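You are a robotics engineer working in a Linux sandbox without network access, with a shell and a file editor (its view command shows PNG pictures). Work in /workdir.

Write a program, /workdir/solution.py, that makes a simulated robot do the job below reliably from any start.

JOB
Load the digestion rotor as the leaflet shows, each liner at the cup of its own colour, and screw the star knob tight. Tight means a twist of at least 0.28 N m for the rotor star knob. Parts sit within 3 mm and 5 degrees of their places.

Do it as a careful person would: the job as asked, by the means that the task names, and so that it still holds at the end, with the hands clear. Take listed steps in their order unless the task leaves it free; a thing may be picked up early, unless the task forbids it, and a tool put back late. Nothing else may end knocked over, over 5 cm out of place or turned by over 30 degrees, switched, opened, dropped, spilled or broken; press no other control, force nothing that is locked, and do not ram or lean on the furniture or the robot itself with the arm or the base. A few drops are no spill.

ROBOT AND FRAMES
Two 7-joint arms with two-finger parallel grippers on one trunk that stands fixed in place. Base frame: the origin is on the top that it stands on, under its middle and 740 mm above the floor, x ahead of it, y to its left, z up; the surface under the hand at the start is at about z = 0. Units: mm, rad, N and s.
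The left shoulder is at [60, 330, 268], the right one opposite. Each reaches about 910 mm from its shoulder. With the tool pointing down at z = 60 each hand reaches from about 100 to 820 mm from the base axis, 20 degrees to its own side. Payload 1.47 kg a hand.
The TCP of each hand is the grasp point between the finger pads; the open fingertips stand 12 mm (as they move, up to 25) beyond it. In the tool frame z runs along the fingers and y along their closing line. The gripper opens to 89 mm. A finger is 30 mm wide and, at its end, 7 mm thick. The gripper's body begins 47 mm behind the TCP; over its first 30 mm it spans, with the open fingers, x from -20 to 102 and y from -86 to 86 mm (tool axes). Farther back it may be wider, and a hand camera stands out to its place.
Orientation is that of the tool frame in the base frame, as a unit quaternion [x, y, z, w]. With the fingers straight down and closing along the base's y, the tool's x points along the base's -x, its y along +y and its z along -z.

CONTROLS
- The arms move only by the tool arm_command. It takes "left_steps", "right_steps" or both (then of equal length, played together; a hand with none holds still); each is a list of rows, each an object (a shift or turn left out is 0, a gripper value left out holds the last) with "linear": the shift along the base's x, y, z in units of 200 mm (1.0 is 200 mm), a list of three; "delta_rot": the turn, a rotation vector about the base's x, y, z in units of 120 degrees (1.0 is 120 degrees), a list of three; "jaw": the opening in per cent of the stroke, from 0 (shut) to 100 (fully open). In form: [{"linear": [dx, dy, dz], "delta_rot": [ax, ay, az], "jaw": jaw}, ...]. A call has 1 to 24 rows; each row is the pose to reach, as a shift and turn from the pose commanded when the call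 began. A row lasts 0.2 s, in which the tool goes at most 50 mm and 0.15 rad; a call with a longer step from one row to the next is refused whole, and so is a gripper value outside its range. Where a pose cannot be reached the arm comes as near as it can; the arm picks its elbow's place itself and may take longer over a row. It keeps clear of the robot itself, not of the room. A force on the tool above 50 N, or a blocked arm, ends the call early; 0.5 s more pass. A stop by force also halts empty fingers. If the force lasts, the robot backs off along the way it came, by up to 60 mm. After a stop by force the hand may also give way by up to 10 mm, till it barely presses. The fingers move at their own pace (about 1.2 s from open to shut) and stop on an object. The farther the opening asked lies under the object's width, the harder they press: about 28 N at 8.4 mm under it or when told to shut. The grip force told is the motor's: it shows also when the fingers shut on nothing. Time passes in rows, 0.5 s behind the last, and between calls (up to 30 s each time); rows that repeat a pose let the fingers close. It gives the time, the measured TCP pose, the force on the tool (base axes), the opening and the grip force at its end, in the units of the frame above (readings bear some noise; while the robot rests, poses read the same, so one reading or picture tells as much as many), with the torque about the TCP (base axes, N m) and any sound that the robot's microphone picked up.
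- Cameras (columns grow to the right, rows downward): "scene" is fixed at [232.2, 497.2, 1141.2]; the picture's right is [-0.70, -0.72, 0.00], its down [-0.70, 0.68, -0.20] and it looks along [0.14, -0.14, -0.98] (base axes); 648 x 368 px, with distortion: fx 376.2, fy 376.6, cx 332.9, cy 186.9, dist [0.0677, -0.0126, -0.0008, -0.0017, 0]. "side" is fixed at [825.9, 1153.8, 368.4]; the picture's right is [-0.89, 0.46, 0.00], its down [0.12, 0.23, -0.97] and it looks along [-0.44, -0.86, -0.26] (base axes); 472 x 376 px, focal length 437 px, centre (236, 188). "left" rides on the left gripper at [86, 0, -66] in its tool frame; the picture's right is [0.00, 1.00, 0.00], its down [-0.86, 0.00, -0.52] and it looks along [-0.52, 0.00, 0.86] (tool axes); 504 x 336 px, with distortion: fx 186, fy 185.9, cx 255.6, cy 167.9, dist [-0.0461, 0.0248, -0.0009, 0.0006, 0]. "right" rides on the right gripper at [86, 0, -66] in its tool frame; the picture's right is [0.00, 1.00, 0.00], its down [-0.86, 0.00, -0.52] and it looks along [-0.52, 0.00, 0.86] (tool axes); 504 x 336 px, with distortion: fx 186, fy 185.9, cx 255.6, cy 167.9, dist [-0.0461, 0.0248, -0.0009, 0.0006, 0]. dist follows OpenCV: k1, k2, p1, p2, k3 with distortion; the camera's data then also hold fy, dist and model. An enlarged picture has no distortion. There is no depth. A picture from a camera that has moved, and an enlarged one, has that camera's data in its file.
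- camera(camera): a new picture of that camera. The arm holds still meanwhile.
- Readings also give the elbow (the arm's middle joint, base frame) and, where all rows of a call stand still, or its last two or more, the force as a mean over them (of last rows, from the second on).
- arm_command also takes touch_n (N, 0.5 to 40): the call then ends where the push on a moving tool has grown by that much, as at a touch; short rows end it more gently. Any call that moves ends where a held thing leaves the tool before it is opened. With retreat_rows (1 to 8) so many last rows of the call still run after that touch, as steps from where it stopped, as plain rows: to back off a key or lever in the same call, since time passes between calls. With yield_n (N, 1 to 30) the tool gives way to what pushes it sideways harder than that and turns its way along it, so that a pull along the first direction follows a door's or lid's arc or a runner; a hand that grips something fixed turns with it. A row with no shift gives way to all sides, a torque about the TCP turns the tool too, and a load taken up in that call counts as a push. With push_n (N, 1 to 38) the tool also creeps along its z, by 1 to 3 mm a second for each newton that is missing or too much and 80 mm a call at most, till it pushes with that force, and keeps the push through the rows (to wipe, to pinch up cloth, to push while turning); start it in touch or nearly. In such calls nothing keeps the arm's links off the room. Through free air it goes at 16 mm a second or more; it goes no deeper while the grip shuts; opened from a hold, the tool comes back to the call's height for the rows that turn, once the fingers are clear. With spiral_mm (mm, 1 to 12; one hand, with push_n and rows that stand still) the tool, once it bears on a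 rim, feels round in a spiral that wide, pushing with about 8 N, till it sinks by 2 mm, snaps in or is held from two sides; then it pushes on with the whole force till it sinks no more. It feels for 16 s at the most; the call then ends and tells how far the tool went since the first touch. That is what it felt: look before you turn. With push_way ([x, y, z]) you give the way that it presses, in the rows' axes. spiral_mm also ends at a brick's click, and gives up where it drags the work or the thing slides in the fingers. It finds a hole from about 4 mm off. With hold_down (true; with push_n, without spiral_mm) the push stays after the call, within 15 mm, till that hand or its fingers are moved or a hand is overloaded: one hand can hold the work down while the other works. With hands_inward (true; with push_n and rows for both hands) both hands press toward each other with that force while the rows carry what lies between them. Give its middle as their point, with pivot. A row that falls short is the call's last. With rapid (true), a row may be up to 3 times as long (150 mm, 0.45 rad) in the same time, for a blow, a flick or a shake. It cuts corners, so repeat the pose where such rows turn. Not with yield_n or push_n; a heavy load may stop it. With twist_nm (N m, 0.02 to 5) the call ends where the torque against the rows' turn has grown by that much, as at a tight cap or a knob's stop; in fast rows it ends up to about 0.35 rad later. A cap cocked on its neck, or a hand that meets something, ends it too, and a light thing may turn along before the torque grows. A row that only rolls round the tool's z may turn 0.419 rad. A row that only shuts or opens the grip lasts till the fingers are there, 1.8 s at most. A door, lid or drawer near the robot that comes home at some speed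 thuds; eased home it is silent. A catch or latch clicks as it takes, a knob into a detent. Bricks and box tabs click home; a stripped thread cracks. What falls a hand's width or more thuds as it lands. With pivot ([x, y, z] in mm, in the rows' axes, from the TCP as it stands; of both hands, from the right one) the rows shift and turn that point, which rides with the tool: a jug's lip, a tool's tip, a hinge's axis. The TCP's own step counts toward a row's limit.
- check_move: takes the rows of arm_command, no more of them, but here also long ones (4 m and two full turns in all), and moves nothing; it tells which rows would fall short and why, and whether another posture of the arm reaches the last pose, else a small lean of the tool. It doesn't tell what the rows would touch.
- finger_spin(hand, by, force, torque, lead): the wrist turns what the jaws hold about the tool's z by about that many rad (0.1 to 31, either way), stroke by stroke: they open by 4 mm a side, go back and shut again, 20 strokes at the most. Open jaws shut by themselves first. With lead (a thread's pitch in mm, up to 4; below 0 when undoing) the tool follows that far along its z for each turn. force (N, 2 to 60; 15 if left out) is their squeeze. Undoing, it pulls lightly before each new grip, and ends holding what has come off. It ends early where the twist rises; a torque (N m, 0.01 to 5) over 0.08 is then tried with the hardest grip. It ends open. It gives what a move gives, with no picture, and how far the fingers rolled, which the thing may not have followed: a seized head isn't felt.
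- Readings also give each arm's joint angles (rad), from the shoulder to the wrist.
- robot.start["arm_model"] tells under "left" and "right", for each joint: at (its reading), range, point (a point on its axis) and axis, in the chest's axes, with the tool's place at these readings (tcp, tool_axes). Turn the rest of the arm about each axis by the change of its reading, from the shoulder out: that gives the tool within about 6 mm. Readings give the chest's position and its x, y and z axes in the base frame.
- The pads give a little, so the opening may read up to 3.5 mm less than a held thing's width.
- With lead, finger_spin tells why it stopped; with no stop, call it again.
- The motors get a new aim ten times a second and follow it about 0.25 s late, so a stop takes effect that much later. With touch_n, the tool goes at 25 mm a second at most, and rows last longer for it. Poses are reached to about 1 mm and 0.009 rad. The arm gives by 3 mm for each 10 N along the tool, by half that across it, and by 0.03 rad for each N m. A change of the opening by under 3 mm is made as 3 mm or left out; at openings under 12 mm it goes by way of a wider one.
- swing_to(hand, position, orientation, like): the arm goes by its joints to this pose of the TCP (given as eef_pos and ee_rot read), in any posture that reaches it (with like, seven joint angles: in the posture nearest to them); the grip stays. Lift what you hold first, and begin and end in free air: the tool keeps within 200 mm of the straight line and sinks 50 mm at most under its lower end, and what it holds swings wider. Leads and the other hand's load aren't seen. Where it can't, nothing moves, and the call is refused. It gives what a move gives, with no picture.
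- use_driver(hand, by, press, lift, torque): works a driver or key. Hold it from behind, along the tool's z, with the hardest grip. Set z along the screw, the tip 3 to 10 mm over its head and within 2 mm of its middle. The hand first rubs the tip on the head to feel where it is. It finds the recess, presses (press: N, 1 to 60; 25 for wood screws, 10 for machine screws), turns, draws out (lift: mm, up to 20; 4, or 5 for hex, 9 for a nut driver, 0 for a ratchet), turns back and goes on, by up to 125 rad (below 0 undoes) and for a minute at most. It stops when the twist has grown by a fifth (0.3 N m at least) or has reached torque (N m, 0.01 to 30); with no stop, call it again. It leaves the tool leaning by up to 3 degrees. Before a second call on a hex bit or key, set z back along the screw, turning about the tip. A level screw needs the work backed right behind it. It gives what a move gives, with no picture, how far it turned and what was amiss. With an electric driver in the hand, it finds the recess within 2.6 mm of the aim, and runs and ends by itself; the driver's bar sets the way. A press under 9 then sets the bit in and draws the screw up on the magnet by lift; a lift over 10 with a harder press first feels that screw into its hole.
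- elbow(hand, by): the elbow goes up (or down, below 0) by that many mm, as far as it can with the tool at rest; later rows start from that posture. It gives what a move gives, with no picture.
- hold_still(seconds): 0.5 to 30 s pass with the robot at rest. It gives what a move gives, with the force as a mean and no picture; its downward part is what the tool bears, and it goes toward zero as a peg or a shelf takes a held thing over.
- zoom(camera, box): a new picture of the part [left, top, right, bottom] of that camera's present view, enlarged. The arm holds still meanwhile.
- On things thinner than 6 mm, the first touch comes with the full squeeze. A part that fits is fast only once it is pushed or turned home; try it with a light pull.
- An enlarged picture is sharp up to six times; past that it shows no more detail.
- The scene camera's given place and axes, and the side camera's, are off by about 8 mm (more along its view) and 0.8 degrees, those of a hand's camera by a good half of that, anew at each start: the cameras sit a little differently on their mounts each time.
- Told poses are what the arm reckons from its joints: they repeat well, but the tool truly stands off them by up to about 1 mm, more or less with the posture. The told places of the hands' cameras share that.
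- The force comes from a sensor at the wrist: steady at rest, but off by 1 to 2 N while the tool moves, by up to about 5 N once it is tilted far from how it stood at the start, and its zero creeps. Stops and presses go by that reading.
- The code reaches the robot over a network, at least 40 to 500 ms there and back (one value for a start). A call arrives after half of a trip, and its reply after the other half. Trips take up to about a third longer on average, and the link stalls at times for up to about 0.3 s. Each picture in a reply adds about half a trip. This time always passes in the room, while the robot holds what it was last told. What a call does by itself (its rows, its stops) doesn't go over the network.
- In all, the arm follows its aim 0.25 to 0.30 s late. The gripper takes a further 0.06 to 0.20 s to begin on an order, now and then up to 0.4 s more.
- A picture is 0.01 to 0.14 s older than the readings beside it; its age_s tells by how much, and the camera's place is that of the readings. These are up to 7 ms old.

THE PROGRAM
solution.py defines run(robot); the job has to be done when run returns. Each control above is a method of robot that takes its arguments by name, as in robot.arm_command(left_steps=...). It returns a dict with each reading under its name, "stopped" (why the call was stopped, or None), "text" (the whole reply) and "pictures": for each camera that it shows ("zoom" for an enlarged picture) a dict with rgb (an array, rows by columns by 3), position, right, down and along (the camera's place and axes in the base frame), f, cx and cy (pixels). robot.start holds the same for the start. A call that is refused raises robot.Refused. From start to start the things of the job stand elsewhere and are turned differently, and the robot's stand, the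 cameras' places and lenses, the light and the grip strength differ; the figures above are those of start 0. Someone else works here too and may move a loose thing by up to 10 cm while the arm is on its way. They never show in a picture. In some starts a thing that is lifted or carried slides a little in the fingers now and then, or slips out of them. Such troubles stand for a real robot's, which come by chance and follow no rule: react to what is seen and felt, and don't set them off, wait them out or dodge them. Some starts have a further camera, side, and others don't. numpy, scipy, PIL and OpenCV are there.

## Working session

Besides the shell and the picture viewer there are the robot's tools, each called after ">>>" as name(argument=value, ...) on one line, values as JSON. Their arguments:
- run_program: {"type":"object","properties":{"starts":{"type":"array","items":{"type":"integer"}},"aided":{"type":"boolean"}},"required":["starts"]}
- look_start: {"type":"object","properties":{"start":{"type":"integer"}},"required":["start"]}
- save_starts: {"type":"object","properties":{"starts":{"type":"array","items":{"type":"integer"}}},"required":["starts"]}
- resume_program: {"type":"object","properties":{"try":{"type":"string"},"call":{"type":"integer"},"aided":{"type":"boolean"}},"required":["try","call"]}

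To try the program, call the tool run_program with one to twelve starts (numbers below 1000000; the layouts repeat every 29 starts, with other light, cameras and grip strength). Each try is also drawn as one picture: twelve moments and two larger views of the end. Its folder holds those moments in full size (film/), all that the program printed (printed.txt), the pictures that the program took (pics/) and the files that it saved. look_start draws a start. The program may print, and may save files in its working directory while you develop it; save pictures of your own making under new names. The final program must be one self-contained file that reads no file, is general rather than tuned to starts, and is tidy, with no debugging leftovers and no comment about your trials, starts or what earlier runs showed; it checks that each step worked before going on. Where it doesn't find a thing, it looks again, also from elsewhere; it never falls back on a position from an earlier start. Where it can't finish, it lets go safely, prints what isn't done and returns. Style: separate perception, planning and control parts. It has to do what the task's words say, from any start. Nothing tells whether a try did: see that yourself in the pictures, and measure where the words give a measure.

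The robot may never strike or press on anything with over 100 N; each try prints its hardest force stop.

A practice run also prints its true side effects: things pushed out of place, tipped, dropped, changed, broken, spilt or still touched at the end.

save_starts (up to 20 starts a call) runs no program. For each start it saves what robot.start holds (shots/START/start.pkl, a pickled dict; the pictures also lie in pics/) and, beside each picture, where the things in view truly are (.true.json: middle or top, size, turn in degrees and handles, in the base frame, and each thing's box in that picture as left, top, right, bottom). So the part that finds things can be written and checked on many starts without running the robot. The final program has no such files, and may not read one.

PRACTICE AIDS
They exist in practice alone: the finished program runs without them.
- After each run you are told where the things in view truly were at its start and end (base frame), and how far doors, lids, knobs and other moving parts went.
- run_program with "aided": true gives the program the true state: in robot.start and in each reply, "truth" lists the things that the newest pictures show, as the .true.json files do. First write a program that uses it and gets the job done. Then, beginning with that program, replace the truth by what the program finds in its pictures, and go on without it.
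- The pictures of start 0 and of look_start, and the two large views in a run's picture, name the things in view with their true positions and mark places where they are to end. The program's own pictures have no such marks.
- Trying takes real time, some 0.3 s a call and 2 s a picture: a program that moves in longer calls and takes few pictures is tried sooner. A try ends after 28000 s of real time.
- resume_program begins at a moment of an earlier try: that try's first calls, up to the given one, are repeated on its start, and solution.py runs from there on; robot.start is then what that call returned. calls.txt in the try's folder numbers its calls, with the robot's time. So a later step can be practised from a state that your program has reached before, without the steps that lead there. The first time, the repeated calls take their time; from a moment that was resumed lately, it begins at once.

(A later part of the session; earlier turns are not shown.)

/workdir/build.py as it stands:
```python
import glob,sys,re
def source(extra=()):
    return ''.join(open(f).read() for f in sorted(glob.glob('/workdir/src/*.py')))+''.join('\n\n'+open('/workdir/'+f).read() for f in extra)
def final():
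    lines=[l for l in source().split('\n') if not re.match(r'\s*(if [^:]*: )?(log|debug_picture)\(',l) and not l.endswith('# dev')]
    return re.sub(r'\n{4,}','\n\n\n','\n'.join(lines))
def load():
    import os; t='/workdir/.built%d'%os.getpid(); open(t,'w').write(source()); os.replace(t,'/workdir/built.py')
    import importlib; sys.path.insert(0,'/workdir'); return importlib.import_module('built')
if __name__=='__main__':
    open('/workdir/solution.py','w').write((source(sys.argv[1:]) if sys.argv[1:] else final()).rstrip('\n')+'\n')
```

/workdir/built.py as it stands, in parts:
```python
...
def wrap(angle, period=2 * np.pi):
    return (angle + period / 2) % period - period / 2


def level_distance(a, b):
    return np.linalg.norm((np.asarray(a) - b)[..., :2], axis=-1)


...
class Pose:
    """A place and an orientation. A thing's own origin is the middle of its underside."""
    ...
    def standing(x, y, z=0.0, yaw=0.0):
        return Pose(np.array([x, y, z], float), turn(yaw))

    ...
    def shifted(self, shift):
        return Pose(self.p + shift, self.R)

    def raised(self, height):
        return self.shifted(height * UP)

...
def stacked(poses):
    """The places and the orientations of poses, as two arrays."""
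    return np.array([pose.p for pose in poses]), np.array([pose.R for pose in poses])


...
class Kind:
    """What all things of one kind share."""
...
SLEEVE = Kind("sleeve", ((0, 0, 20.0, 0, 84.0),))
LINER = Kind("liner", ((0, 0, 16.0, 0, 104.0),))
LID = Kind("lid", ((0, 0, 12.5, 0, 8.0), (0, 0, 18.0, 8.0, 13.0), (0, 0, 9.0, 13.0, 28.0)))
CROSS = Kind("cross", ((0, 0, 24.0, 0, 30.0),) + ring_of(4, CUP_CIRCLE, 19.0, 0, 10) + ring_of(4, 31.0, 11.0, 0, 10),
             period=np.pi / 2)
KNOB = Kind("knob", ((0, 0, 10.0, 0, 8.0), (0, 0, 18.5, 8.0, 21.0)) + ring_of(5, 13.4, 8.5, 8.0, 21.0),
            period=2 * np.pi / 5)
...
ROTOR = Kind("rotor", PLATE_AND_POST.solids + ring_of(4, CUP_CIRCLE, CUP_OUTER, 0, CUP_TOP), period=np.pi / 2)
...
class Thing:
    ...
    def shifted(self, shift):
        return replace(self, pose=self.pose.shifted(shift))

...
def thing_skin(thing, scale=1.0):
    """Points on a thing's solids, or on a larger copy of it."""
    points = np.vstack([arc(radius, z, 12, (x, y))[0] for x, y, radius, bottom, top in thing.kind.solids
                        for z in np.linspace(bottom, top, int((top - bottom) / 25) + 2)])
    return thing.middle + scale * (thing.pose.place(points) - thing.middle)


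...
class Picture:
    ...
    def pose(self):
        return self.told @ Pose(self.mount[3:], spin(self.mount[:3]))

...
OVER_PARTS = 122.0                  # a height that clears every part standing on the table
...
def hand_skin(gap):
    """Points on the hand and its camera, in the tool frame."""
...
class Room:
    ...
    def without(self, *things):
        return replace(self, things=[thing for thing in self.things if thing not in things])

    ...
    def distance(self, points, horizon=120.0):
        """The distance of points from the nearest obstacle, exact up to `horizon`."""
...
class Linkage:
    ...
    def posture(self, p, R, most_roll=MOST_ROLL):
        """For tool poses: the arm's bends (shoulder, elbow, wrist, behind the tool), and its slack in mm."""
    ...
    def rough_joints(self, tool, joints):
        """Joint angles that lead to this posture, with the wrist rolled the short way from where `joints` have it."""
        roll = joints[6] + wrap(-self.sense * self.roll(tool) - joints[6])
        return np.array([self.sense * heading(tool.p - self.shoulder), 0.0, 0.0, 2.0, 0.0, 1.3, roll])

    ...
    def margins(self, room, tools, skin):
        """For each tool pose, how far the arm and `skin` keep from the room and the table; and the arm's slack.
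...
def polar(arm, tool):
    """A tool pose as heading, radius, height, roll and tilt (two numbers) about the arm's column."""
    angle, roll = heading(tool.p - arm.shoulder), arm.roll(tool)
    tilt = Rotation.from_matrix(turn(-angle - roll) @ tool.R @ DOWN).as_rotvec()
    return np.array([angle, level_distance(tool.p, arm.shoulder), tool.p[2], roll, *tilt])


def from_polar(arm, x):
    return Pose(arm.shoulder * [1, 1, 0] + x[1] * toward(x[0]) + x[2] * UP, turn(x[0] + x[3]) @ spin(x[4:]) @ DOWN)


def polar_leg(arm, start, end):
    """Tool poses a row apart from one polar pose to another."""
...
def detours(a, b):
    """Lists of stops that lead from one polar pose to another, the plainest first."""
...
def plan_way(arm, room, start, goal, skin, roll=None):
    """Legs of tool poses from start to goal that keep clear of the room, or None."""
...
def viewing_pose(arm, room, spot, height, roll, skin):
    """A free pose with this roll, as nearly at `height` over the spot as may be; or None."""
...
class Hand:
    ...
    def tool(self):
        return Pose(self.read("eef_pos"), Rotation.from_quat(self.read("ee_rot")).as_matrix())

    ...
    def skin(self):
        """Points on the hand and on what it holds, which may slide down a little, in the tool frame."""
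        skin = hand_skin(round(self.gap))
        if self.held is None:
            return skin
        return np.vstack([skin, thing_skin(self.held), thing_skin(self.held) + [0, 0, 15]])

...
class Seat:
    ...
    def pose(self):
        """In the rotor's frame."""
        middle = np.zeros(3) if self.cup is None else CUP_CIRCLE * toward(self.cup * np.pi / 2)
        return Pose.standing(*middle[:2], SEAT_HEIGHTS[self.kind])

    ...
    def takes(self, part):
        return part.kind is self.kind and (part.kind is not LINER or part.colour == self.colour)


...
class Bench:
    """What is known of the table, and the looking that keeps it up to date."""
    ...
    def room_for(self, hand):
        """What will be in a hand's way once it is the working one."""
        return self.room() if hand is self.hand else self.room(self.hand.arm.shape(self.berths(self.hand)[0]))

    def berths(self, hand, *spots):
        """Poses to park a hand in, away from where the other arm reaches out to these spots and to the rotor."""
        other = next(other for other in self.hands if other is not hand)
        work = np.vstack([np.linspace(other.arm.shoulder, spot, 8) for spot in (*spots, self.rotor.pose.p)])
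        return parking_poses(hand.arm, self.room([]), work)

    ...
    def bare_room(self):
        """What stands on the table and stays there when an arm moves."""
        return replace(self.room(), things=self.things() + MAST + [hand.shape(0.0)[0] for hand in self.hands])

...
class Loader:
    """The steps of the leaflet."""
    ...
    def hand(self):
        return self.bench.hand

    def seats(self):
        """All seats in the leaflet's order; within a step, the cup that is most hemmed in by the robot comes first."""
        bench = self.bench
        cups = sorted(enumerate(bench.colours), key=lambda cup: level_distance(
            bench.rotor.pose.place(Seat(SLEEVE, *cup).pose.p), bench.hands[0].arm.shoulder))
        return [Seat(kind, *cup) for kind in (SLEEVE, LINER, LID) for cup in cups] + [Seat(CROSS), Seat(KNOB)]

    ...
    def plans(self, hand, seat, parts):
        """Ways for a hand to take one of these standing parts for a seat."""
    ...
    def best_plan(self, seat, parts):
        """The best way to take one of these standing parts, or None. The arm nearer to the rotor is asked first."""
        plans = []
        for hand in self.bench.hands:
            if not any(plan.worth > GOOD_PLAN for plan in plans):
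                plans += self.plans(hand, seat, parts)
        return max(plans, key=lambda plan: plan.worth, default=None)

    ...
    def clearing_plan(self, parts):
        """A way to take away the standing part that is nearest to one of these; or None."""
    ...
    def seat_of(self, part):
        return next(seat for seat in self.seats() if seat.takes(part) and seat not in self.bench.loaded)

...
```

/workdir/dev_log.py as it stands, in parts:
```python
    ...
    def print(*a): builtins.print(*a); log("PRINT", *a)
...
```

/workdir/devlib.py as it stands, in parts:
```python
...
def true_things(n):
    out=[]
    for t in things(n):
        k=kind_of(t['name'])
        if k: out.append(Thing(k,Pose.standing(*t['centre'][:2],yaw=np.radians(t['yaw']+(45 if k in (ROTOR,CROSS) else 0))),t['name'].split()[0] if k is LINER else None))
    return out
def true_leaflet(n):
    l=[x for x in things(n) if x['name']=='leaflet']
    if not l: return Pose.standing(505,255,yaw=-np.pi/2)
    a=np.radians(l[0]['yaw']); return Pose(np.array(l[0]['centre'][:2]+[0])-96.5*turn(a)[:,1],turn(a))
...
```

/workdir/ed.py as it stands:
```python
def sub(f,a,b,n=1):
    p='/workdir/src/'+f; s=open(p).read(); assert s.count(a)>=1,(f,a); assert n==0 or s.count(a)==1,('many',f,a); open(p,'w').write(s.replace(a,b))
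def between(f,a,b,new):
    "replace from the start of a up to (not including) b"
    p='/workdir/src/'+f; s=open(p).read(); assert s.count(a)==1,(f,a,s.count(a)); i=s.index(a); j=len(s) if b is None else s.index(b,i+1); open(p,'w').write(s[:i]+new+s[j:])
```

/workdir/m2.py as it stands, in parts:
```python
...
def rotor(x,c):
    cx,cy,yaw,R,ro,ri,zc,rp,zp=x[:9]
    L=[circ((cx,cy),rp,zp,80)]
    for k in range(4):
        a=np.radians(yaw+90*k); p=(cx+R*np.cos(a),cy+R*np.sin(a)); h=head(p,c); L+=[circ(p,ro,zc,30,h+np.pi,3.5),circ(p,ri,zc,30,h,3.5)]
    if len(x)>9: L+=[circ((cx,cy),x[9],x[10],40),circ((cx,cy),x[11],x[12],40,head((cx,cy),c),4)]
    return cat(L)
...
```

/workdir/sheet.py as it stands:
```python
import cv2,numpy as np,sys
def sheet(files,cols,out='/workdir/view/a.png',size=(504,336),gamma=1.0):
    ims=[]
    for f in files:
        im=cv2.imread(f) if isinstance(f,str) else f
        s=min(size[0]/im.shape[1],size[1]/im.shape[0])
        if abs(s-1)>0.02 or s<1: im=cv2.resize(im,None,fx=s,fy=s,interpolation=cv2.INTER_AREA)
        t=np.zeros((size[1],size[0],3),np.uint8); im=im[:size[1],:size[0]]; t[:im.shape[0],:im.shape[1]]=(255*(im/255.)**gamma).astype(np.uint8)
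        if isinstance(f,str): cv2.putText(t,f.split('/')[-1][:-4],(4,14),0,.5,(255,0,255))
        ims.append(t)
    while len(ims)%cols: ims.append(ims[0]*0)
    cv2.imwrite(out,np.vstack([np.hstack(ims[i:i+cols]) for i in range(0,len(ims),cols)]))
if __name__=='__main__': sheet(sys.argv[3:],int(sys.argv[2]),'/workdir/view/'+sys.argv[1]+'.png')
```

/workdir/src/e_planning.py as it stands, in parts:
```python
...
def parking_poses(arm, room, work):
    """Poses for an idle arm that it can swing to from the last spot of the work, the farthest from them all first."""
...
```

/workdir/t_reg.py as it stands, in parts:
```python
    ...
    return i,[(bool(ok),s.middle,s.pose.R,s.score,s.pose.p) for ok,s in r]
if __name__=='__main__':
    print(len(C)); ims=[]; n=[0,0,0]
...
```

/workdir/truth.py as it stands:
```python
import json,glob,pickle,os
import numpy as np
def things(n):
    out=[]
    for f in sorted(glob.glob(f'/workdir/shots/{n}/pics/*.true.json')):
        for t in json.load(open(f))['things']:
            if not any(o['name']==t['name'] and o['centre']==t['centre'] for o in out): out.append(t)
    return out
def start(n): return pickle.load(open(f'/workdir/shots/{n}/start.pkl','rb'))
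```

View /workdir/runs/080_start350/film.png

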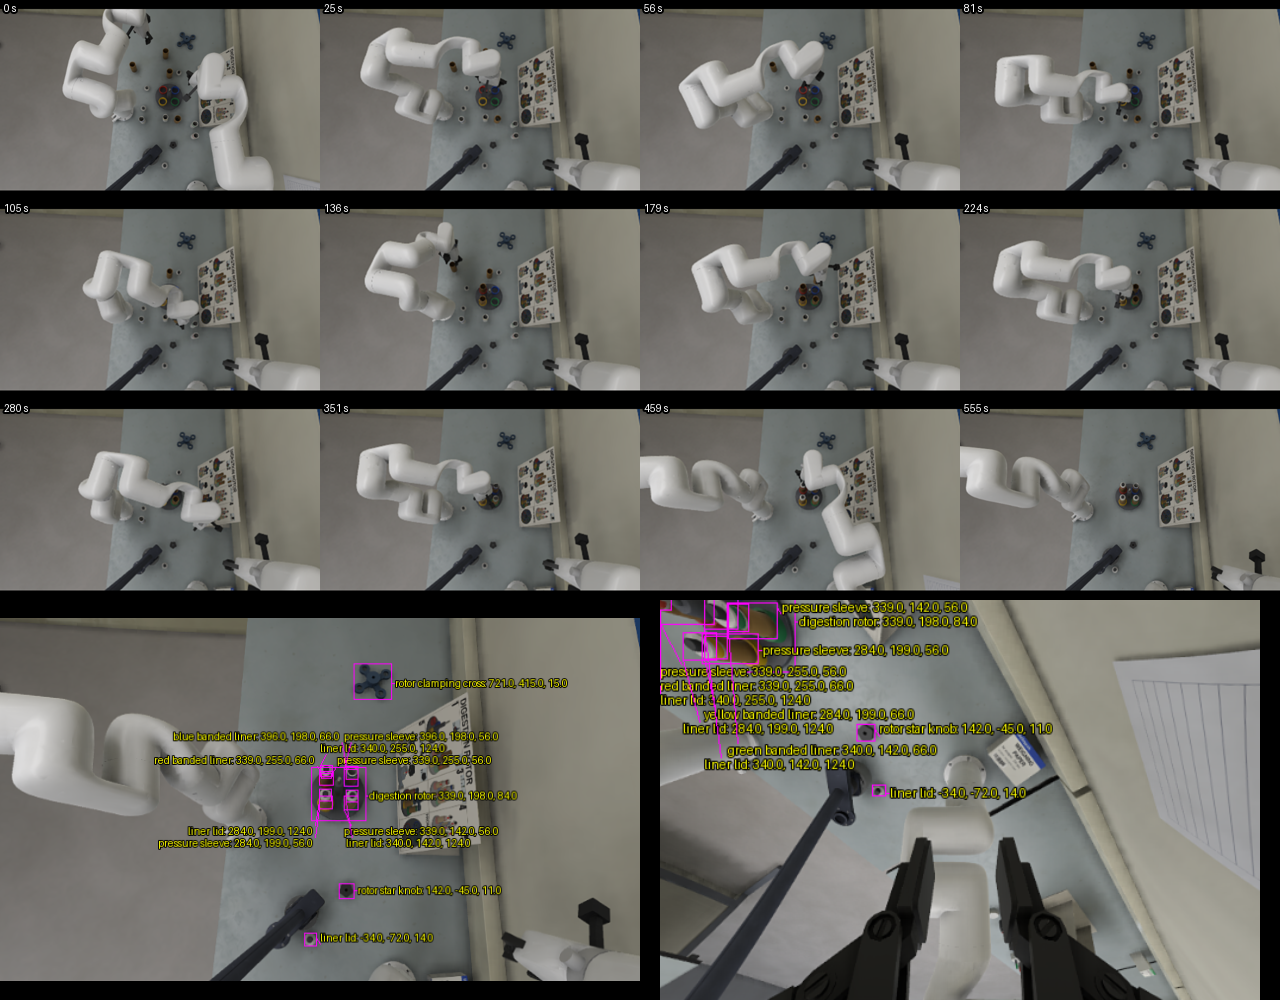

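```bash
cd /workdir && cat src/g_control.py; sed -n 1,150p src/e_planning.py
```

```text
# ======================================================================================
# Control
# ======================================================================================

class Trouble(Exception):
    """A step went otherwise than planned; after a new look it may be tried again."""


class NoWay(Trouble):
    """No free way to a tool pose was found."""

    def __init__(self, goal):
        super().__init__("there is no free way")
        self.goal = goal


def straight(start, goal, step=40.0):
    """Tool poses a row apart along a straight line."""
    shift, rotation = goal.p - start.p, Rotation.from_matrix(goal.R @ start.R.T).as_rotvec()
    count = int(np.ceil(max(np.linalg.norm(shift) / step, np.linalg.norm(rotation) / 0.12, 1)))
    return [Pose(start.p + shift * i / count, spin(rotation * i / count) @ start.R) for i in range(1, count + 1)]


def pieces(legs, most):
    """Legs of tool poses, cut into even pieces of at most so many poses."""
    return [[leg[i] for i in indices] for leg in legs
            for indices in np.array_split(np.arange(len(leg)), -(-len(leg) // most))]


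class Hand:
    """One arm with its gripper and camera."""
    ROWS_IN_A_CALL = 22

    def __init__(self, robot, side):
        self.robot, self.side, self.reading = robot, side, robot.start
        chest = Pose(np.array(self.reading["chest position"]), np.array(self.reading["chest axes"]).T)
        self.arm = Linkage(self.reading["arm_model"][side], chest)
        self.mount = np.zeros(6)
        self.lens = Picture(self.reading["pictures"][side], self.mount)
        self.camera_in_tool = self.tool.inverse() @ self.lens.told
        self.calibrated = False
        self.wary = False  # after bumping into something, it moves slowly and stops at a touch
        self.balked = []   # tool poses that the arm turned out not to reach
        self.held = None   # the part in the fingers, with its pose in the tool frame
        self.width = 0.0   # of what the fingers last closed on

    # ---- Readings

    def read(self, name):
        return np.asarray(self.reading[f"{self.side}_{name}"], float)

    @property
    def tool(self):
        return Pose(self.read("eef_pos"), Rotation.from_quat(self.read("ee_rot")).as_matrix())

    @property
    def gap(self):
        return float(self.read("finger_gap"))

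    @property
    def load(self):
        """The held part, in the base frame."""
        return replace(self.held, pose=self.tool @ self.held.pose)

    def shape(self, spare=Linkage.KEEP_OUT):
        return self.arm.shape(self.tool, self.read("elbow"), spare)

    def skin(self):
        """Points on the hand and on what it holds, which may slide down a little, in the tool frame."""
        skin = hand_skin(round(self.gap))
        if self.held is None:
            return skin
        return np.vstack([skin, thing_skin(self.held), thing_skin(self.held) + [0, 0, 15]])

    @property
    def grips(self):
        """Whether the fingers press on something as wide as what they were to close on."""
        return -5.0 < self.gap - self.width < 3.0 and self.read("finger_force") > 5

    # ---- Pictures

    def picture(self):
        return Picture(self.robot.camera(camera=self.side)["pictures"][self.side], self.mount)

    def close_up(self, points):
        """An enlarged picture that holds these points."""
        view = copy(self.lens)
        view.told = self.tool @ self.camera_in_tool
        pixels = np.clip(view.project(points), 0, view.size)
        size = view.size * np.clip(((np.ptp(pixels, axis=0) + 8) / view.size).max(), 1 / 6, 1)
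        corner = np.clip((pixels.min(0) + pixels.max(0) - size) / 2, 0, view.size - size)
        box = [int(round(edge)) for edge in (*corner, *(corner + size))]
        return Picture(self.robot.zoom(camera=self.side, box=box)["pictures"]["zoom"], self.mount)

    # ---- Moves

    def rows(self, tools):
        now = self.tool
        return [{"linear": ((tool.p - now.p) / 200).tolist(),
                 "delta_rot": (Rotation.from_matrix(tool.R @ now.R.T).as_rotvec() / np.radians(120)).tolist()}
                for tool in tools]

    def call(self, method, **arguments):
        """One order to the robot; returns why it was stopped, or None."""
        try:
            self.reading = getattr(self.robot, method)(**arguments)
        except self.robot.Refused as refusal:
            raise Trouble(f"the robot refused a move: {refusal}")
        return self.reading["stopped"]

    def command(self, rows, **options):
        return self.call("arm_command", **{f"{self.side}_steps": rows}, **options)

    def play(self, tools, **options):
        """Goes through tool poses, a row each; returns why it was stopped, or None."""
        for piece in pieces([tools], self.ROWS_IN_A_CALL):
            stopped = self.command(self.rows(piece), **options)
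            if stopped:
                return stopped
            if not self.tool.is_near(piece[-1], 9.0, 0.1):
                log("short", self.reading["text"][:400])
                raise Trouble("the hand fell short of its goal")
        return None

    def check_way(self, goal):
        """Makes sure that the arm can go straight to a pose."""
        reply = self.robot.check_move(**{f"{self.side}_steps": self.rows(straight(self.tool, goal, 25.0))})
        if "fall short" in reply["text"]:
            log("check", reply["text"][:400])
            self.balked.append(goal)
            raise Trouble("the arm can't reach the pose")

    def check_arrival(self, goal, stopped):
        if stopped:
            self.wary |= "force" in stopped or "blocked" in stopped
            raise Trouble(f"a move was stopped: {stopped}")
        if not self.tool.is_near(goal, 4.0, 0.055):
            raise Trouble("the hand fell short of its goal")

    def follow(self, legs):
        """Goes along legs of tool poses, coming to rest at each corner."""
        tools = [tool for leg in legs for tool in leg + leg[-1:]]
        if tools:
            self.check_arrival(tools[-1], self.play(tools + tools[-1:], **({"touch_n": 15.0} if self.wary else {})))

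    def move(self, goal, step=40.0):
        self.follow([straight(self.tool, goal, step)])

    def swing(self, legs):
        """Goes along legs of tool poses by the joints, a few rows at a time."""
        for *_, tool in pieces(legs, 7):
            stopped = self.call("swing_to", hand=self.side, position=tool.p.tolist(),
                                orientation=Rotation.from_matrix(tool.R).as_quat().tolist(),
                                like=self.arm.rough_joints(tool, self.read("joint angles")).tolist())
            log("swung", self.side, self.read("joint angles"), self.tool.p - tool.p)
            self.check_arrival(tool, stopped)

    def raise_elbow(self, leeway):
        """Puts the elbow back up if it has drifted by more than the leeway."""
        tool = self.tool
        if np.linalg.norm(self.arm.posture(tool.p, tool.R)[0][1] - self.read("elbow")) > leeway:
            self.call("elbow", hand=self.side, by=200)
            log("elbow raised", leeway, np.linalg.norm(self.arm.posture(tool.p, tool.R)[0][1] - self.read("elbow")), self.read("joint angles"))

    def travel(self, goal, room):
        """Goes to a pose by a way that keeps clear of the room, with the elbow up.

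        Rows give half of any turn about the column to the upper arm's own joint. That lets the elbow drift aside
        and, wound far, flips the shoulder over. So wide turns and cramped ways go by the joints.
        """
        start, joints = self.tool, self.read("joint angles")
        legs = plan_way(self.arm, room, start, goal, self.skin(), -self.arm.sense * joints[6])
        if legs is None:
            raise NoWay(goal)
        turned = self.arm.sense * (polar(self.arm, goal)[0] - polar(self.arm, start)[0])
        wide, flipped = abs(joints[2] + turned / 2) > 0.95, abs(joints[2]) > 2.0
        cramped = self.arm.is_cramped(room, [start, *itertools.chain(*legs)])
        if (wide or cramped) and not flipped:
            self.raise_elbow(45.0)
            self.swing(legs)
        else:
            self.follow(legs)
            self.raise_elbow(70.0)
        log("arrived", self.side, self.read("joint angles"), "cramped" if cramped else "")

    def feel_down(self, goal, edges=(), touch=4.0):
        """Goes straight down to a pose, slowly past the given tool heights; returns whether it touched."""
        heights, z = [], self.tool.p[2]
        while z > goal.p[2]:
            room_below = min([z - edge - 3.0 for edge in edges if z > edge - 2.5], default=20.0)
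            z = max(z - np.clip(room_below, 1.2, 20.0), goal.p[2])
            heights.append(z)
        return bool(heights) and self.play([goal.raised(z - goal.p[2]) for z in heights], touch_n=touch) is not None

    def twist(self, angle, step=0.25, sink=0.0, axis=None, **options):
        """Turns the hand about an upright axis while it goes down by `sink`; returns why it was stopped, or None."""
        arm = np.zeros(3) if axis is None else self.tool.p - axis
        rows = [{"linear": ((turn(turned) @ arm - arm - sink * turned / angle * UP) / 200).tolist(),
                 "delta_rot": [0.0, 0.0, turned / np.radians(120)]}
                for turned in np.linspace(0, angle, int(np.ceil(abs(angle) / step)) + 1)[1:].tolist()]
        return self.command(rows, **options) if rows else None

    def set_gap(self, gap):
        self.command([{"jaw": float(np.clip(100 * gap / FULL_GAP, 0, 100))}])

    def close_on(self, width, least=None):
        """Closes the fingers on a thing of this width or, if it may turn between them, of at least `least`."""
        self.set_gap((least or width) - 10)
        self.width = float(np.clip(self.gap + 1.0, least or width, width))
        log("gripped", self.gap, self.read("finger_force"), self.read("contact_force"))
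        if not self.grips:
            raise Trouble("the fingers did not close on the part")

    def release(self):
        self.set_gap(self.width + RELEASE_SPARE)
        self.held = None


class Wrench:
    """A hand round the knob, which turns it clockwise in strokes between two limits (in knob steps from `tool`)."""

    def __init__(self, hand, tool, back, on):
        self.hand = hand
        self.tool = Pose(tool.p, turn(back * KNOB_STEP) @ tool.R)   # where the first stroke begins
        self.stroke = (back - on) * KNOB_STEP
        self.used = 0.0    # of the present stroke
        self.sunk = 0.0    # mm of thread since the start
        self.zero = None   # the torque and force read with open fingers

    def sense(self):
        """The twist on the knob, and the force that presses it down."""
        return np.array([self.hand.read("moment")[2], self.hand.read("contact_force")[2]]) - self.zero

    def take_hold(self, needed):
        """Grips the knob with that much of the stroke still to come, going back for it if need be."""
        hand = self.hand
        if self.zero is not None and self.stroke - self.used >= needed:
            return
        hand.set_gap(GRIPS[KNOB].width + PICK_SPARE)
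        back = KNOB_STEP * np.floor(self.used / KNOB_STEP + 0.1)
        if hand.twist(back, step=0.4):
            raise Trouble("the hand was stopped on its way back")
        self.used -= back
        hand.move(Pose(self.tool.p - self.sunk * UP, turn(hand.tool.yaw) @ DOWN))
        self.zero = hand.read("moment")[2], hand.read("contact_force")[2]
        hand.close_on(GRIPS[KNOB].width)

    def turn_on(self, angle, press=0.0, **options):
        """Turns the knob on, following its thread and going `press` deeper; returns why it was stopped, or None."""
        start = self.hand.tool.yaw
        stopped = self.hand.twist(-angle, sink=angle * THREAD_PITCH / (2 * np.pi) + press, **options)
        turned = (start - self.hand.tool.yaw + 0.3) % (2 * np.pi) - 0.3
        self.used += turned
        self.sunk += turned * THREAD_PITCH / (2 * np.pi)
        if angle > 0.02: log("  turned", angle, turned, self.sunk, self.hand.tool.p - self.tool.p + self.sunk * UP, self.hand.gap, self.hand.read("contact_force"), self.hand.read("moment"), self.sense())
        return stopped

    def run(self, slowly):
        """Turns the knob on while it goes lightly; returns whether it met resistance."""
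        self.take_hold(0.3)
        step = 0.11 if slowly else 0.25
        return self.turn_on(min(self.stroke - self.used, 22 * step), step=step, twist_nm=0.1) is not None

    def tighten(self, wanted):
        """Turns on in small steps until the twist is what is wanted; returns the greatest twist.

        A single reading chatters while the pads are loaded, so the twist is the mean of the last few.
        The hand bears down a little, since only the rotor's grip on the table holds against the twist.
        """
        self.take_hold(0.9)
        readings, best, pressed = [], 0.0, 0.0
        while best < wanted and len(readings) < (45 if best > 0.15 else 30):
            press = np.clip(0.1 * (2.0 - self.sense()[1]), 0.0, min(0.5, 4.0 - pressed))
            self.turn_on(0.016, press)
            pressed += press
            readings.append(self.sense()[0])
            best = max(best, sum(readings[-7:]) / 7)
        log("  tight", best, len(readings), pressed, self.sense(), np.array(readings[-14:]))
        return best


# ======================================================================================
# Planning
# ======================================================================================

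DOWN = np.diag([1.0, -1.0, -1.0])   # the tool with its fingers straight down and its camera toward +x
FULL_GAP = 88.8
OVER_PARTS = 122.0                  # a height that clears every part standing on the table
OVER_ROTOR = SPINDLE_TOP + 15
MOST_ROLL = 2.4                     # of the wrist, either way from having the camera outward
PICK_SPARE, RELEASE_SPARE = 14.0, 9.0   # by how much the fingers open wider than a part
KNOB_STEP = KNOB.period / 2             # grips this far apart each have one pad on a lobe and one across two
LEANS = (0, 10, -10, 20, -20, 30, -30, 40)  # degrees
ANY_TURN, QUARTER_TURNS = np.arange(36) * np.pi / 18, np.arange(4) * np.pi / 2
MOST_LEAN = np.radians(77)


@dataclass(frozen=True)
class Grip:
    """Where a kind of part is gripped: from above when it stands, across its body when it has fallen."""
    width: float
    depths: tuple     # of the fingertips under the part's top: a deep, secure one, then any that needs less room
    girth: float      # the width of its body
    stations: tuple   # heights in the part at which its body may be gripped, the best first


GRIPS = {SLEEVE: Grip(40.0, (44.0, 18.0), 40.0, (42, 56, 28, 70, 14, 80, 4)),
         LINER: Grip(32.0, (42.0, 17.0), 32.0, (66, 82, 52, 96, 36, 20, 6)),
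         LID: Grip(18.0, (13.0,), 36.0, (10.5,)),
         CROSS: Grip(48.0, (18.0,), 48.0, (23,)),
         KNOB: Grip(42.0, (17.0,), 42.0, (12,))}


# ---- The shapes of the robot and the room ---------------------------------------------

def tool_turn(yaw, lean=0.0):
    """The tool with its camera toward `yaw` and its fingertips leaning away from the camera."""
    return turn(yaw) @ DOWN @ spin([0.0, -lean, 0.0])


def fingertip(gap):
    """How far the fingertips stand beyond the TCP."""
    return np.sqrt(59 ** 2 - (gap / 2 - 7.5) ** 2) - 34


def box_skin(step, *ranges):
    """Points on the faces of a box."""
    axes = [np.linspace(low, high, max(int(np.ceil((high - low) / step)), 1) + 1) for low, high in ranges]
    points = np.array(list(itertools.product(*axes)))
    return points[np.any(np.isclose(points[..., None], np.array(ranges)), axis=(1, 2))]


@lru_cache
def hand_skin(gap):
    """Points on the hand and its camera, in the tool frame."""
    tip, inner = fingertip(gap), gap / 2
    link_y, link_z = 52 + 0.39 * gap, -39 - 0.31 * gap
    finger = np.vstack([box_skin(11, (-16, 16), (inner, inner + 7), (tip - 9, tip)),
                        box_skin(11, (-16, 16), (inner, inner + 14), (tip - 40, tip - 9)),
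                        *(box_skin(16, (-16, 16), (y - 8, y), (z - 20, z))
                          for y, z in np.linspace((inner + 17, tip - 42), (link_y, link_z), 4))])
    return np.vstack([finger, finger * [1, -1, 1],
                      box_skin(14, (-27, 27), (-51, 51), (-70, -47)), box_skin(19, (-37, 37), (-51, 51), (-155, -70)),
                      box_skin(12, (-55, -37), (-17, 17), (-120, -84)), box_skin(14, (75, 108), (-14, 14), (-100, -64)),
                      box_skin(14, (50, 75), (-14, 14), (-125, -90))])


def fingers(tool, gap):
    """The fingers as a thing that hides others from the hand's camera."""
    tip = fingertip(gap)
    pads = [(x, side * (gap / 2 + 6), 7.0, tip - 40, tip + 1) for x in (-11, 0, 11) for side in (-1, 1)]
    links = [(x, side * (gap / 2 + y), 14.0, -70, tip - z)
             for x in (-6, 6) for side in (-1, 1) for y, z in ((13, 30), (30, 50))]
    return Thing(Kind("fingers", tuple(pads + links)), tool)


def rod(start, end, radius):
    axis = np.asarray(end, float) - start
    length = np.linalg.norm(axis)
    return Thing(Kind("rod", ((0, 0, radius, -0.6 * radius, length + 0.6 * radius),)),
                 Pose(np.asarray(start, float), turn_between(UP, axis / length)))


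MAST = [Thing(Kind("mast", ((0, 0, 47.0, 0, 87.0),) + tuple((x, y, 18.0, 85.0, 106.0) for x in range(-105, 57, 20)
                                                            for y in (-12, 12))), Pose.standing(0, 0)),
        rod((-5, 0, 105), (-190, 0, 815), 19.0)]


@dataclass
class Room:
    """What is in an arm's way: things, the leaflet (known to within `doubt`) and the walls behind and beside it."""
    things: list
    leaflet: Pose
    doubt: float = 0.0

    def without(self, *things):
        return replace(self, things=[thing for thing in self.things if thing not in things])

    def cleared(self, spot, *kinds):
        """The room without the things of these kinds that stand at a spot."""
        return self.without(*(thing for thing in self.things
                              if thing.kind in kinds and level_distance(thing.pose.p, spot) < 10))

    def behind_leaflet(self, points):
        """The distance of points from the leaflet and the walls."""
        across, back, up = np.moveaxis((points - self.leaflet.p) @ self.leaflet.R, -1, 0)
        stand = np.maximum(np.maximum(np.abs(across) - LEAFLET_WIDTH / 2, up - LEAFLET_LENGTH * np.cos(LEAFLET_LEAN)),
                           up * np.sin(LEAFLET_LEAN) - back * np.cos(LEAFLET_LEAN))
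        return np.min([stand, WALL_BEHIND_LEAFLET - back, WALL_LEFT_OF_LEAFLET + across], axis=0) - self.doubt

    def distance(self, points, horizon=120.0):
        """The distance of points from the nearest obstacle, exact up to `horizon`."""
        distance = self.behind_leaflet(points)
        for thing in self.things:
            centre, radius = thing.ball
            near = ((points - centre) ** 2).sum(-1) < (radius + horizon) ** 2
            distance[near] = np.minimum(distance[near], distance_to(thing, points[near]))
        return distance

    def in_front(self, points, eye):
        """Whether points can be seen from `eye` past the leaflet."""
        return self.behind_leaflet(np.linspace(points, eye, 16)).min(0) > -self.doubt

    def could_stand(self, spots):
        """Whether a part's middle could be over these spots of the table."""
        return self.distance(spots * [1, 1, 0] + 6 * UP, 30.0) > 8


class Linkage:
    """An arm in the posture that keeps its elbow up, in the upright plane through its wrist."""
    FOREARM_KINK = 0.222
    WRIST_SPAN = 144.0, 636.0   # least and greatest distance from the shoulder
    COLUMN_RADIUS = 68.0        # the robot keeps its hand out of a column this wide,
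    FOOT = 11.0, 96.0           # which at the foot reaches farther ahead by this much, up to this height
    KEEP_OUT = 62.0             # and it keeps its two arms this far apart
    ELBOW_RADIUS = 105.0        # the joint's housing and the forearm's kink stand out this far
    ELBOW_STRAY = 130.0         # in rows, the elbow may drift out of its plane by this much

    def __init__(self, model, chest):
        joints, tool = chest.place(model["point"]), chest.place(model["tcp"])
        self.shoulder = joints[1]
        self.upper, self.fore = np.linalg.norm(joints[3] - joints[1]), np.linalg.norm(joints[5] - joints[3])
        self.back = (tool - joints[5]) @ chest.R @ model["tool_axes"][2]
        self.aside = np.sqrt(np.sum((tool - joints[5]) ** 2) - self.back ** 2)
        self.sense = np.sign(model["axis"][0][2])

    def posture(self, p, R, most_roll=MOST_ROLL):
        """For tool poses: the arm's bends (shoulder, elbow, wrist, behind the tool), and its slack in mm."""
        along = R[..., 2]
```

```bash
cd /workdir && cat devlib.py | head -80; cat t_room.py | head -40; sed -n 325,340p runs/080_start350/joints.txt | cut -c1-260
```

```text
import build; build.load()
from built import *
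import json,pickle,glob,os
from truth import things,start
from sheet import sheet
np.set_printoptions(precision=2,suppress=True,linewidth=170)
def kind_of(name):
    for k in (LID,SLEEVE,CROSS,KNOB,LINER):
        if name.endswith(k.name): return k
    return ROTOR if name=='digestion rotor' else None
def true_things(n):
    out=[]
    for t in things(n):
        k=kind_of(t['name'])
        if k: out.append(Thing(k,Pose.standing(*t['centre'][:2],yaw=np.radians(t['yaw']+(45 if k in (ROTOR,CROSS) else 0))),t['name'].split()[0] if k is LINER else None))
    return out
def true_leaflet(n):
    l=[x for x in things(n) if x['name']=='leaflet']
    if not l: return Pose.standing(505,255,yaw=-np.pi/2)
    a=np.radians(l[0]['yaw']); return Pose(np.array(l[0]['centre'][:2]+[0])-96.5*turn(a)[:,1],turn(a))
def draw(pic,ts,others=(),im=None):
    im=np.ascontiguousarray(pic.rgb[...,::-1]).copy() if im is None else im
    for t in ts:
        P,_=outline(pic,t,others)
        for u in pic.project(t.pose.place(P)): cv2.circle(im,(int(u[0]*8),int(u[1]*8)),5,(255,0,255),-1,cv2.LINE_AA,3)
        u=pic.project(t.pose.p); cv2.putText(im,f'{t.kind.name} {t.score:.2f} {t.colour or ""}',(int(np.clip(u[0],0,400)),int(np.clip(u[1],24,330))),0,.4,(0,255,255))
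    return im
def pic_files(d):
    calls=[int(l.split()[0]) for l in open(d+'/calls.txt') if l.split()[-1] in ('zoom','camera') and l[0].isdigit()]
    files=sorted((f[:-5] for f in os.listdir(d+'/pics') if f.endswith('.json') and not f.startswith('000') and 'true' not in f),key=lambda f:int(f.split('_')[0]))
    return dict(zip(calls,files))
def mount_of(d,side):
    import re
    r=np.zeros(6)
    for l in open(d+'/log.txt'):
        m=re.search(r'calibration %s \[(.*?)\] \[(.*?)\]'%side,l)
        if m: r=np.concatenate([np.array(m.group(1).split(),float)*1e-3,np.array(m.group(2).split(),float)])
    return r
def pic_of(d,call,side='left'):
    name=pic_files(d)[call]
    j=json.load(open(f'{d}/pics/{name}.json')); j['rgb']=cv2.imread(f'{d}/pics/{name}.png')[...,::-1].copy(); return Picture(j,mount_of(d,side))
CAM_IN_TOOL=None
def tool_of(pic,n=0,side='left'):
    s=start(n); t=Pose(np.array(s[side+'_eef_pos']),Rotation.from_quat(s[side+'_ee_rot']).as_matrix())
    return t.inverse()@Picture(s['pictures'][side]).told
import sys,importlib.util,cv2,numpy as np
from truth import *
import built as S
def leaf(n):
    t=[t for t in things(n) if t['name']=='leaflet'][0]
    return t
ims=[]
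for n in map(int,sys.argv[2:]):
    s=start(n)
    pics=[S.Picture(s['pictures'][k]) for k in ('scene','left','right')]
    L,ev=S.find_leaflet(pics)
    t=leaf(n)
    print(n,L.p.round(),np.degrees(L.yaw).round(),round(ev,2),t['centre'],t.get('turn'), 'shoulders in leaflet frame',[L.inverse().place([60,y,0]).round()[:2] for y in (330,-330)])
    row=[]
    for z in (0,-740):
        x,y=np.meshgrid(np.arange(-1300,1000,4.),np.arange(500,-900,-4.))
        P=L.place(np.dstack([x,y,np.full_like(x,z)]))
        im=S.sample(pics[0].rgb,pics[0].project(P))[...,::-1].copy()
        im=np.clip(im*1.3,0,255).astype(np.uint8)
        for gx in range(-1200,1000,200):
            cv2.line(im,((gx+1300)//4,0),((gx+1300)//4,8),(0,0,255)); cv2.putText(im,str(gx),((gx+1300)//4-15,20),0,0.35,(0,0,255))
        for gx in (-800,-900,-1000):
            for yy in range(30,350,12): im[yy,(gx+1300)//4]=(0,0,255)
        cv2.putText(im,f'{n} z{z}',(5,340),0,0.6,(0,255,255),1)
        row.append(im)
    ims.append(np.hstack(row))
cv2.imwrite(f'view/{sys.argv[1]}.png',np.vstack(ims))
```

>>> save_starts(starts=[350])

```text
shots/350: start.pkl, pics/000_scene.true.json, pics/000_right.true.json, pics/000_left.true.json, pics/000_side.true.json
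```

```bash
cd /workdir && cat > simb.py <<'EOF'
"""An offline bench: planning only."""
from devlib import *
import time
class FakeRobot:
    class Refused(Exception): pass
    def __init__(s,n): s.start=dict(start(n))
def set_tool(hand,tool):
    r=dict(hand.reading); s=hand.side
    r[s+'_eef_pos']=tool.p.tolist(); r[s+'_ee_rot']=Rotation.from_matrix(tool.R).as_quat().tolist()
    r[s+'_elbow']=hand.arm.posture(tool.p,tool.R)[0][1].tolist()
    r[s+'_joint angles']=hand.arm.rough_joints(tool,np.zeros(7)).tolist()
    hand.reading=r
def bench_of(n,loaded=lambda seat:False):
    b=Bench(FakeRobot(n)); T=true_things(n)
    b.rotor=[t for t in T if t.kind is ROTOR][0]; b.colours=["green","blue","red","yellow"]
    b.leaflet,b.doubt=true_leaflet(n),6.0
    b.hands.sort(key=lambda hand: level_distance(hand.arm.shoulder,b.rotor.pose.p))
    b.hand,b.idle=b.hands
    b.loose=[t for t in T if t.kind is not ROTOR]; b.table=[t.pose.p for t in b.loose]
    L=Loader(b)
    for seat in L.seats():
        if loaded(seat):
            b.loaded[seat]=Thing(seat.kind,seat.pose,seat.colour if seat.kind is LINER else None)
            b.loose.remove(next(t for t in b.loose if seat.takes(t)))
    set_tool(b.idle,b.berths(b.idle)[0])
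    set_tool(b.hand,viewing_pose(b.hand.arm,b.room(),b.rotor.pose.p,265,0.75,b.hand.skin()))
    return b,L
def switch(b,hand):
    if hand is not b.hand:
        b.hand,b.idle=b.idle,b.hand
        set_tool(b.idle,b.berths(b.idle)[0])
        set_tool(b.hand,viewing_pose(b.hand.arm,b.room(),b.rotor.pose.p,265,0.75,b.hand.skin()) or b.hand.tool)
EOF
cat > t_350.py <<'EOF'
from simb import *
b,L=bench_of(350,lambda s: s.kind in(SLEEVE,LINER) or s.kind is LID and s.colour!='blue')
lid=[t for t in b.loose if t.kind is LID][0]; lid.pose=Pose.standing(-33.4,-72)
seat=L.seat_of(lid)
for h in b.hands:
    for p in L.plans(h,seat,[lid]):
        print(h.side,round(p.worth,1),p.direct,polar(h.arm,p.tool),p.tool.p)
        room=b.room_for(h)
        print('   margins',h.arm.margins(room,[p.tool.raised(z) for z in (0,40,80,122,160,200)],hand_skin(32)))
p=L.best_plan(seat,[lid]); switch(b,p.hand); h=b.hand
a,g=h.tool,p.tool.raised(122)
print(polar(h.arm,a),polar(h.arm,g),plan_way(h.arm,b.room(),a,g,hand_skin(32)) is not None)
EOF
python3 t_350.py
```

```text
right -67.2 False [  1.96 272.78  44.42   1.71  -0.     0.7   -0.  ] [-42.72 -77.38  44.42]
   margins (array([ 2.23,  5.86, 17.14, 24.9 , 18.9 ,  4.56]), array([43.38, 64.35, 82.24, 86.15, 82.41, 78.97]))
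[  1.08 597.09 265.     0.75   0.     0.    -0.  ] [  1.96 272.78 166.42   1.71  -0.     0.7   -0.  ] False
```

```bash
cd /workdir && nproc && cat > t_cover.py <<'EOF'
from simb import *
import sys
from multiprocessing import Pool
def trial(args):
    n,i,dx,dy=args
    b,L=bench_of(n)
    part=b.loose[i]; order=[SLEEVE,LINER,LID,CROSS,KNOB]
    p0=part.pose.p; kind=part.kind; colour=part.colour; yaw=part.pose.yaw
    b,L=bench_of(n,lambda s: order.index(s.kind)<order.index(kind))
    part=next(t for t in b.loose if np.allclose(t.pose.p,p0))
    new=replace(part,pose=Pose.standing(p0[0]+dx,p0[1]+dy,yaw=yaw))
    room=b.bare_room().without(part)
    room=replace(room,things=room.things+[Thing(Kind('col',((0,0,65.,0,100.),)),Pose.standing(*h.arm.shoulder[:2])) for h in b.hands])
    if room.distance(thing_skin(new),30.).min()<10: return None
    part.pose=new.pose
    seat=L.seat_of(part)
    plan=L.best_plan(seat,[part])
    if plan is None:
        return (n,kind.name,part.pose.p[:2].round().tolist(),'clear' if L.clearing_plan([part]) else 'NOPLAN',0)
    switch(b,plan.hand); h=b.hand
    ok=plan_way(h.arm,b.room(),h.tool,plan.tool.raised(OVER_PARTS),hand_skin(round(plan.width+14))) is not None
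    return (n,kind.name,part.pose.p[:2].round().tolist(),'ok' if ok else 'NOWAY',round(plan.worth),h.side)
if __name__=='__main__':
    rng=np.random.default_rng(int(sys.argv[1])); jobs=[]
    have={int(d)%29:int(d) for d in os.listdir('shots') if d.isdigit()}
    for k in range(int(sys.argv[2])):
        n=have[rng.integers(29)]; r=rng.uniform(50,100); a=rng.uniform(0,6.283)
        jobs.append((n,rng.integers(14),r*np.cos(a),r*np.sin(a)))
    with Pool(os.cpu_count()) as P: R=[r for r in P.map(trial,jobs,4) if r]
    print(len(R),Counter(r[3] for r in R))
    for r in R:
        if r[3]!='ok' or r[4]<-20: print(r)
EOF
export OMP_NUM_THREADS=1 OPENBLAS_NUM_THREADS=1; time timeout 550 python3 t_cover.py 0 300
```

```text
2
213 Counter({'ok': 212, 'NOPLAN': 1})
(2021, 'knob', [-29.0, 79.0], 'ok', -47, 'left')
(153, 'knob', [83.0, -154.0], 'ok', -37, 'right')
(34, 'lid', [130.0, 270.0], 'NOPLAN', 0)
(153, 'knob', [110.0, -16.0], 'ok', -32, 'left')
real	1m48.835s
user	3m27.908s
sys	0m3.858s
```

```bash
cd /workdir && cat >> t_350.py <<'EOF'
room=b.room(); skin=hand_skin(32)
A,B=polar(h.arm,a),polar(h.arm,g)
print('end margins',h.arm.margins(room,[a,g],skin))
res=[]
for stops in detours(A,B):
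    tools=[t for pair in zip(stops,stops[1:]) for t in polar_leg(h.arm,*pair)]
    m,s=h.arm.margins(room,tools,skin); i=m.argmin()
    res.append((m.min(),s.min(),[x[:4] for x in stops[1:-1]],polar(h.arm,tools[i])))
for r in sorted(res,key=lambda r:-r[0])[:6]: print(r)
for back in (60,100,150):
    g2=g.shifted(-back*g.R[:,2]); print(back,polar(h.arm,g2),h.arm.margins(room,[g2],skin),plan_way(h.arm,room,a,g2,skin) is not None)
for r in (160,200,230,260):
  for z in (166,200,260):
    print(r,z,[round(float(h.arm.margins(room,[from_polar(h.arm,np.array([an,r,z,*B[3:]]))],skin)[0][0])) for an in np.arange(0.8,2.05,.1)])
EOF
python3 t_350.py
```

```text
right -67.2 False [  1.96 272.78  44.42   1.71  -0.     0.7   -0.  ] [-42.72 -77.38  44.42]
   margins (array([ 2.23,  5.86, 17.14, 24.9 , 18.9 ,  4.56]), array([43.38, 64.35, 82.24, 86.15, 82.41, 78.97]))
[  1.08 597.09 265.     0.75   0.     0.    -0.  ] [  1.96 272.78 166.42   1.71  -0.     0.7   -0.  ] False
end margins (array([74.37, 24.9 ]), array([60.61, 86.15]))
(np.float64(-5.524523839221331), np.float64(67.30437030640334), [array([  1.08, 272.78, 415.  ,   0.75]), array([  1.96, 272.78, 415.  ,   1.71])], array([  1.96, 272.78, 343.98,   1.71,  -0.  ,   0.7 ,  -0.  ]))
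(np.float64(-9.057608372147591), np.float64(72.4346897279874), [array([  1.08, 272.78, 335.  ,   0.75]), array([  1.96, 272.78, 335.  ,   1.71])], array([  1.59, 272.78, 335.  ,   1.3 ,   0.  ,   0.4 ,  -0.  ]))
(np.float64(-14.424944927308319), np.float64(77.36321741779983), [array([  1.08, 272.78, 265.  ,   0.75]), array([  1.96, 272.78, 265.  ,   1.71])], array([  1.54, 272.78, 265.  ,   1.25,  -0.  ,   0.37,  -0.  ]))
(np.float64(-26.648880441514578), np.float64(45.47842082571405), [array([  1.08, 230.  , 415.  ,   0.75]), array([  1.96, 230.  , 415.  ,   1.71])], array([  1.96, 242.22, 343.98,   1.71,  -0.  ,   0.7 ,  -0.  ]))
(np.float64(-34.22256974649652), np.float64(-45.45865852167026), [array([  1.3 , 597.09, 425.  ,   0.99]), array([  1.74, 272.78, 425.  ,   1.47])], array([  1.38, 538.12, 425.  ,   1.08,  -0.  ,   0.24,  -0.  ]))
(np.float64(-34.477754615309806), np.float64(56.159790558909336), [array([  1.08, 230.  , 265.  ,   0.75]), array([  1.96, 230.  , 265.  ,   1.71])], array([  1.91, 230.  , 265.  ,   1.66,   0.  ,   0.66,  -0.  ]))
60 [  2.1  270.24 212.38   1.57  -0.     0.7    0.  ] (array([37.51]), array([57.24])) False
100 [  2.19 271.59 243.03   1.47  -0.     0.7    0.  ] (array([43.87]), array([40.71])) False
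150 [  2.31 276.65 281.33   1.35  -0.     0.7    0.  ] (array([57.65]), array([22.65])) True
160 166 [-27, -39, -49, -57, -64, -69, -72, -73, -73, -70, -65, -59, -50]
160 200 [-38, -50, -60, -69, -76, -80, -83, -84, -83, -80, -74, -67, -58]
160 260 [-46, -58, -68, -76, -83, -87, -90, -90, -88, -84, -78, -70, -60]
200 166 [20, 8, -2, -11, -19, -25, -30, -33, -35, -35, -34, -31, -27]
200 200 [7, -5, -16, -26, -34, -40, -45, -49, -50, -50, -49, -45, -40]
200 260 [-5, -17, -29, -39, -47, -53, -58, -61, -63, -62, -60, -55, -50]
230 166 [49, 39, 30, 22, 15, 8, 3, 0, -3, -4, -4, -3, -1]
230 200 [36, 25, 15, 6, -2, -9, -14, -18, -21, -22, -22, -20, -17]
230 260 [23, 11, 0, -9, -18, -25, -31, -35, -37, -38, -38, -36, -32]
260 166 [72, 65, 52, 39, 18, 4, 3, 8, 5, 2, 5, 27, 28]
260 200 [61, 52, 43, 35, 25, 10, 5, 9, 10, 3, 5, 8, 9]
260 260 [48, 37, 27, 18, 10, 4, -2, -6, -10, -11, -12, -11, -9]
```

```bash
cd /workdir && python3 - <<'EOF'
from ed import *
between('e_planning.py', 'def plan_way(', 'def parking_poses(', '''def plan_way(arm, room, start, goal, skin, roll=None):
    """Legs of tool poses from start to goal that keep clear of the room, or None.

    If no plain way is free, the hand leaves or comes in along its own axis.
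    """
    def slack(tools):
        """On the way, the wrist's roll only goes from what it is to what it is to be."""
        return arm.posture(*stacked(tools), most_roll=np.inf)[1].min()

    def clearest(ways):
        best, best_cost = None, np.inf
        for stops in ways:
            legs = [leg for leg in (polar_leg(arm, *pair) for pair in zip(stops, stops[1:])) if leg]
            tools = [tool for leg in legs for tool in leg]
            if not tools:
                return []
            if slack(tools) < min(slack([start, goal]), 0) - 5:
                continue
            margin = arm.margins(room, tools, skin)[0]
            gone = np.array([[np.linalg.norm(tool.p - end.p) for end in (start, goal)] for tool in tools])
            wanted = np.minimum((margins - 2 + 0.15 * gone).min(1), 22.0)
            cost = np.maximum(wanted - margin, 0).max()
            if cost < best_cost and margin.min() > min(*margins, 10.0) - 3:
                best, best_cost = legs, cost
            if best_cost == 0:
                break
        return best

    a, b = polar(arm, start), polar(arm, goal)
    behind_a, behind_b = (polar(arm, end.shifted(-150 * end.R[:, 2])) for end in (start, goal))
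    if roll is not None:
        a[3] = roll + wrap(a[3] - roll)
    behind_a[3], behind_b[3] = a[3] + wrap(behind_a[3] - a[3]), b[3] + wrap(behind_b[3] - b[3])
    margins = arm.margins(room, [start, goal], skin)[0]
    legs = clearest(detours(a, b))
    if legs is None:
        legs = clearest([a, *stops, b] for ends in ((behind_a, b), (a, behind_b)) for stops in detours(*ends))
    return legs


''')
EOF
grep -n "def parking_poses" -B4 src/e_planning.py; cat > t_350.py <<'EOF'
from simb import *
b,L=bench_of(350,lambda s: s.kind in(SLEEVE,LINER) or s.kind is LID and s.colour!='blue')
lid=[t for t in b.loose if t.kind is LID][0]; lid.pose=Pose.standing(-33.4,-72)
seat=L.seat_of(lid)
p=L.best_plan(seat,[lid]); switch(b,p.hand); h=b.hand
a,g=h.tool,p.tool.raised(122); skin=hand_skin(32); room=b.room()
for s,e in((a,g),(g,a)):
    t0=time.time(); legs=plan_way(h.arm,room,s,e,skin); print(time.time()-t0)
    for leg in legs: print(polar(h.arm,leg[-1]),h.arm.margins(room,leg,skin)[0].round())
EOF
python3 t_350.py
```

```text
413-        legs = clearest([a, *stops, b] for ends in ((behind_a, b), (a, behind_b)) for stops in detours(*ends))
414-    return legs
415-
416-
417:def parking_poses(arm, room, work):
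0.9809737205505371
[  1.08 230.   431.33   0.75   0.     0.    -0.  ] [115. 114. 118. 127. 121. 112. 104.  96.  88.  81.  76.]
[  2.31 230.   431.33   1.35  -0.     0.7    0.  ] [64. 53. 44. 36. 29. 24. 19. 16. 14. 13. 13. 13. 15. 17. 19. 23. 26. 31. 36.]
[  2.31 276.65 281.33   1.35  -0.     0.7    0.  ] [35. 38. 45. 58.]
[  1.96 272.78 166.42   1.71  -0.     0.7   -0.  ] [49. 43. 39. 25.]
0.9732496738433838
[  2.31 276.65 281.33   1.35  -0.     0.7    0.  ] [39. 43. 49. 58.]
[  2.31 230.   431.33   1.35  -0.     0.7    0.  ] [45. 38. 35. 36.]
[  1.08 230.   431.33   0.75   0.     0.    -0.  ] [31. 26. 23. 19. 17. 15. 13. 13. 13. 14. 16. 19. 24. 29. 36. 44. 53. 64. 76.]
[  1.08 597.09 265.     0.75   0.     0.    -0.  ] [ 81.  88.  96. 104. 112. 121. 127. 118. 114. 115.  74.]
```

```bash
cd /workdir && python3 build.py && awk 'length>120' solution.py; python3 lint.py; python3 build.py dev_log.py; grep -v "   pic \|swung" runs/080_start352/log.txt | grep -n "lost at" 
```

```text
unused []
undefined []
147:162 lost at [277.64 -22.43 121.18] 22.40
193:220 lost at [323.51  97.86 109.47] 21.60
```

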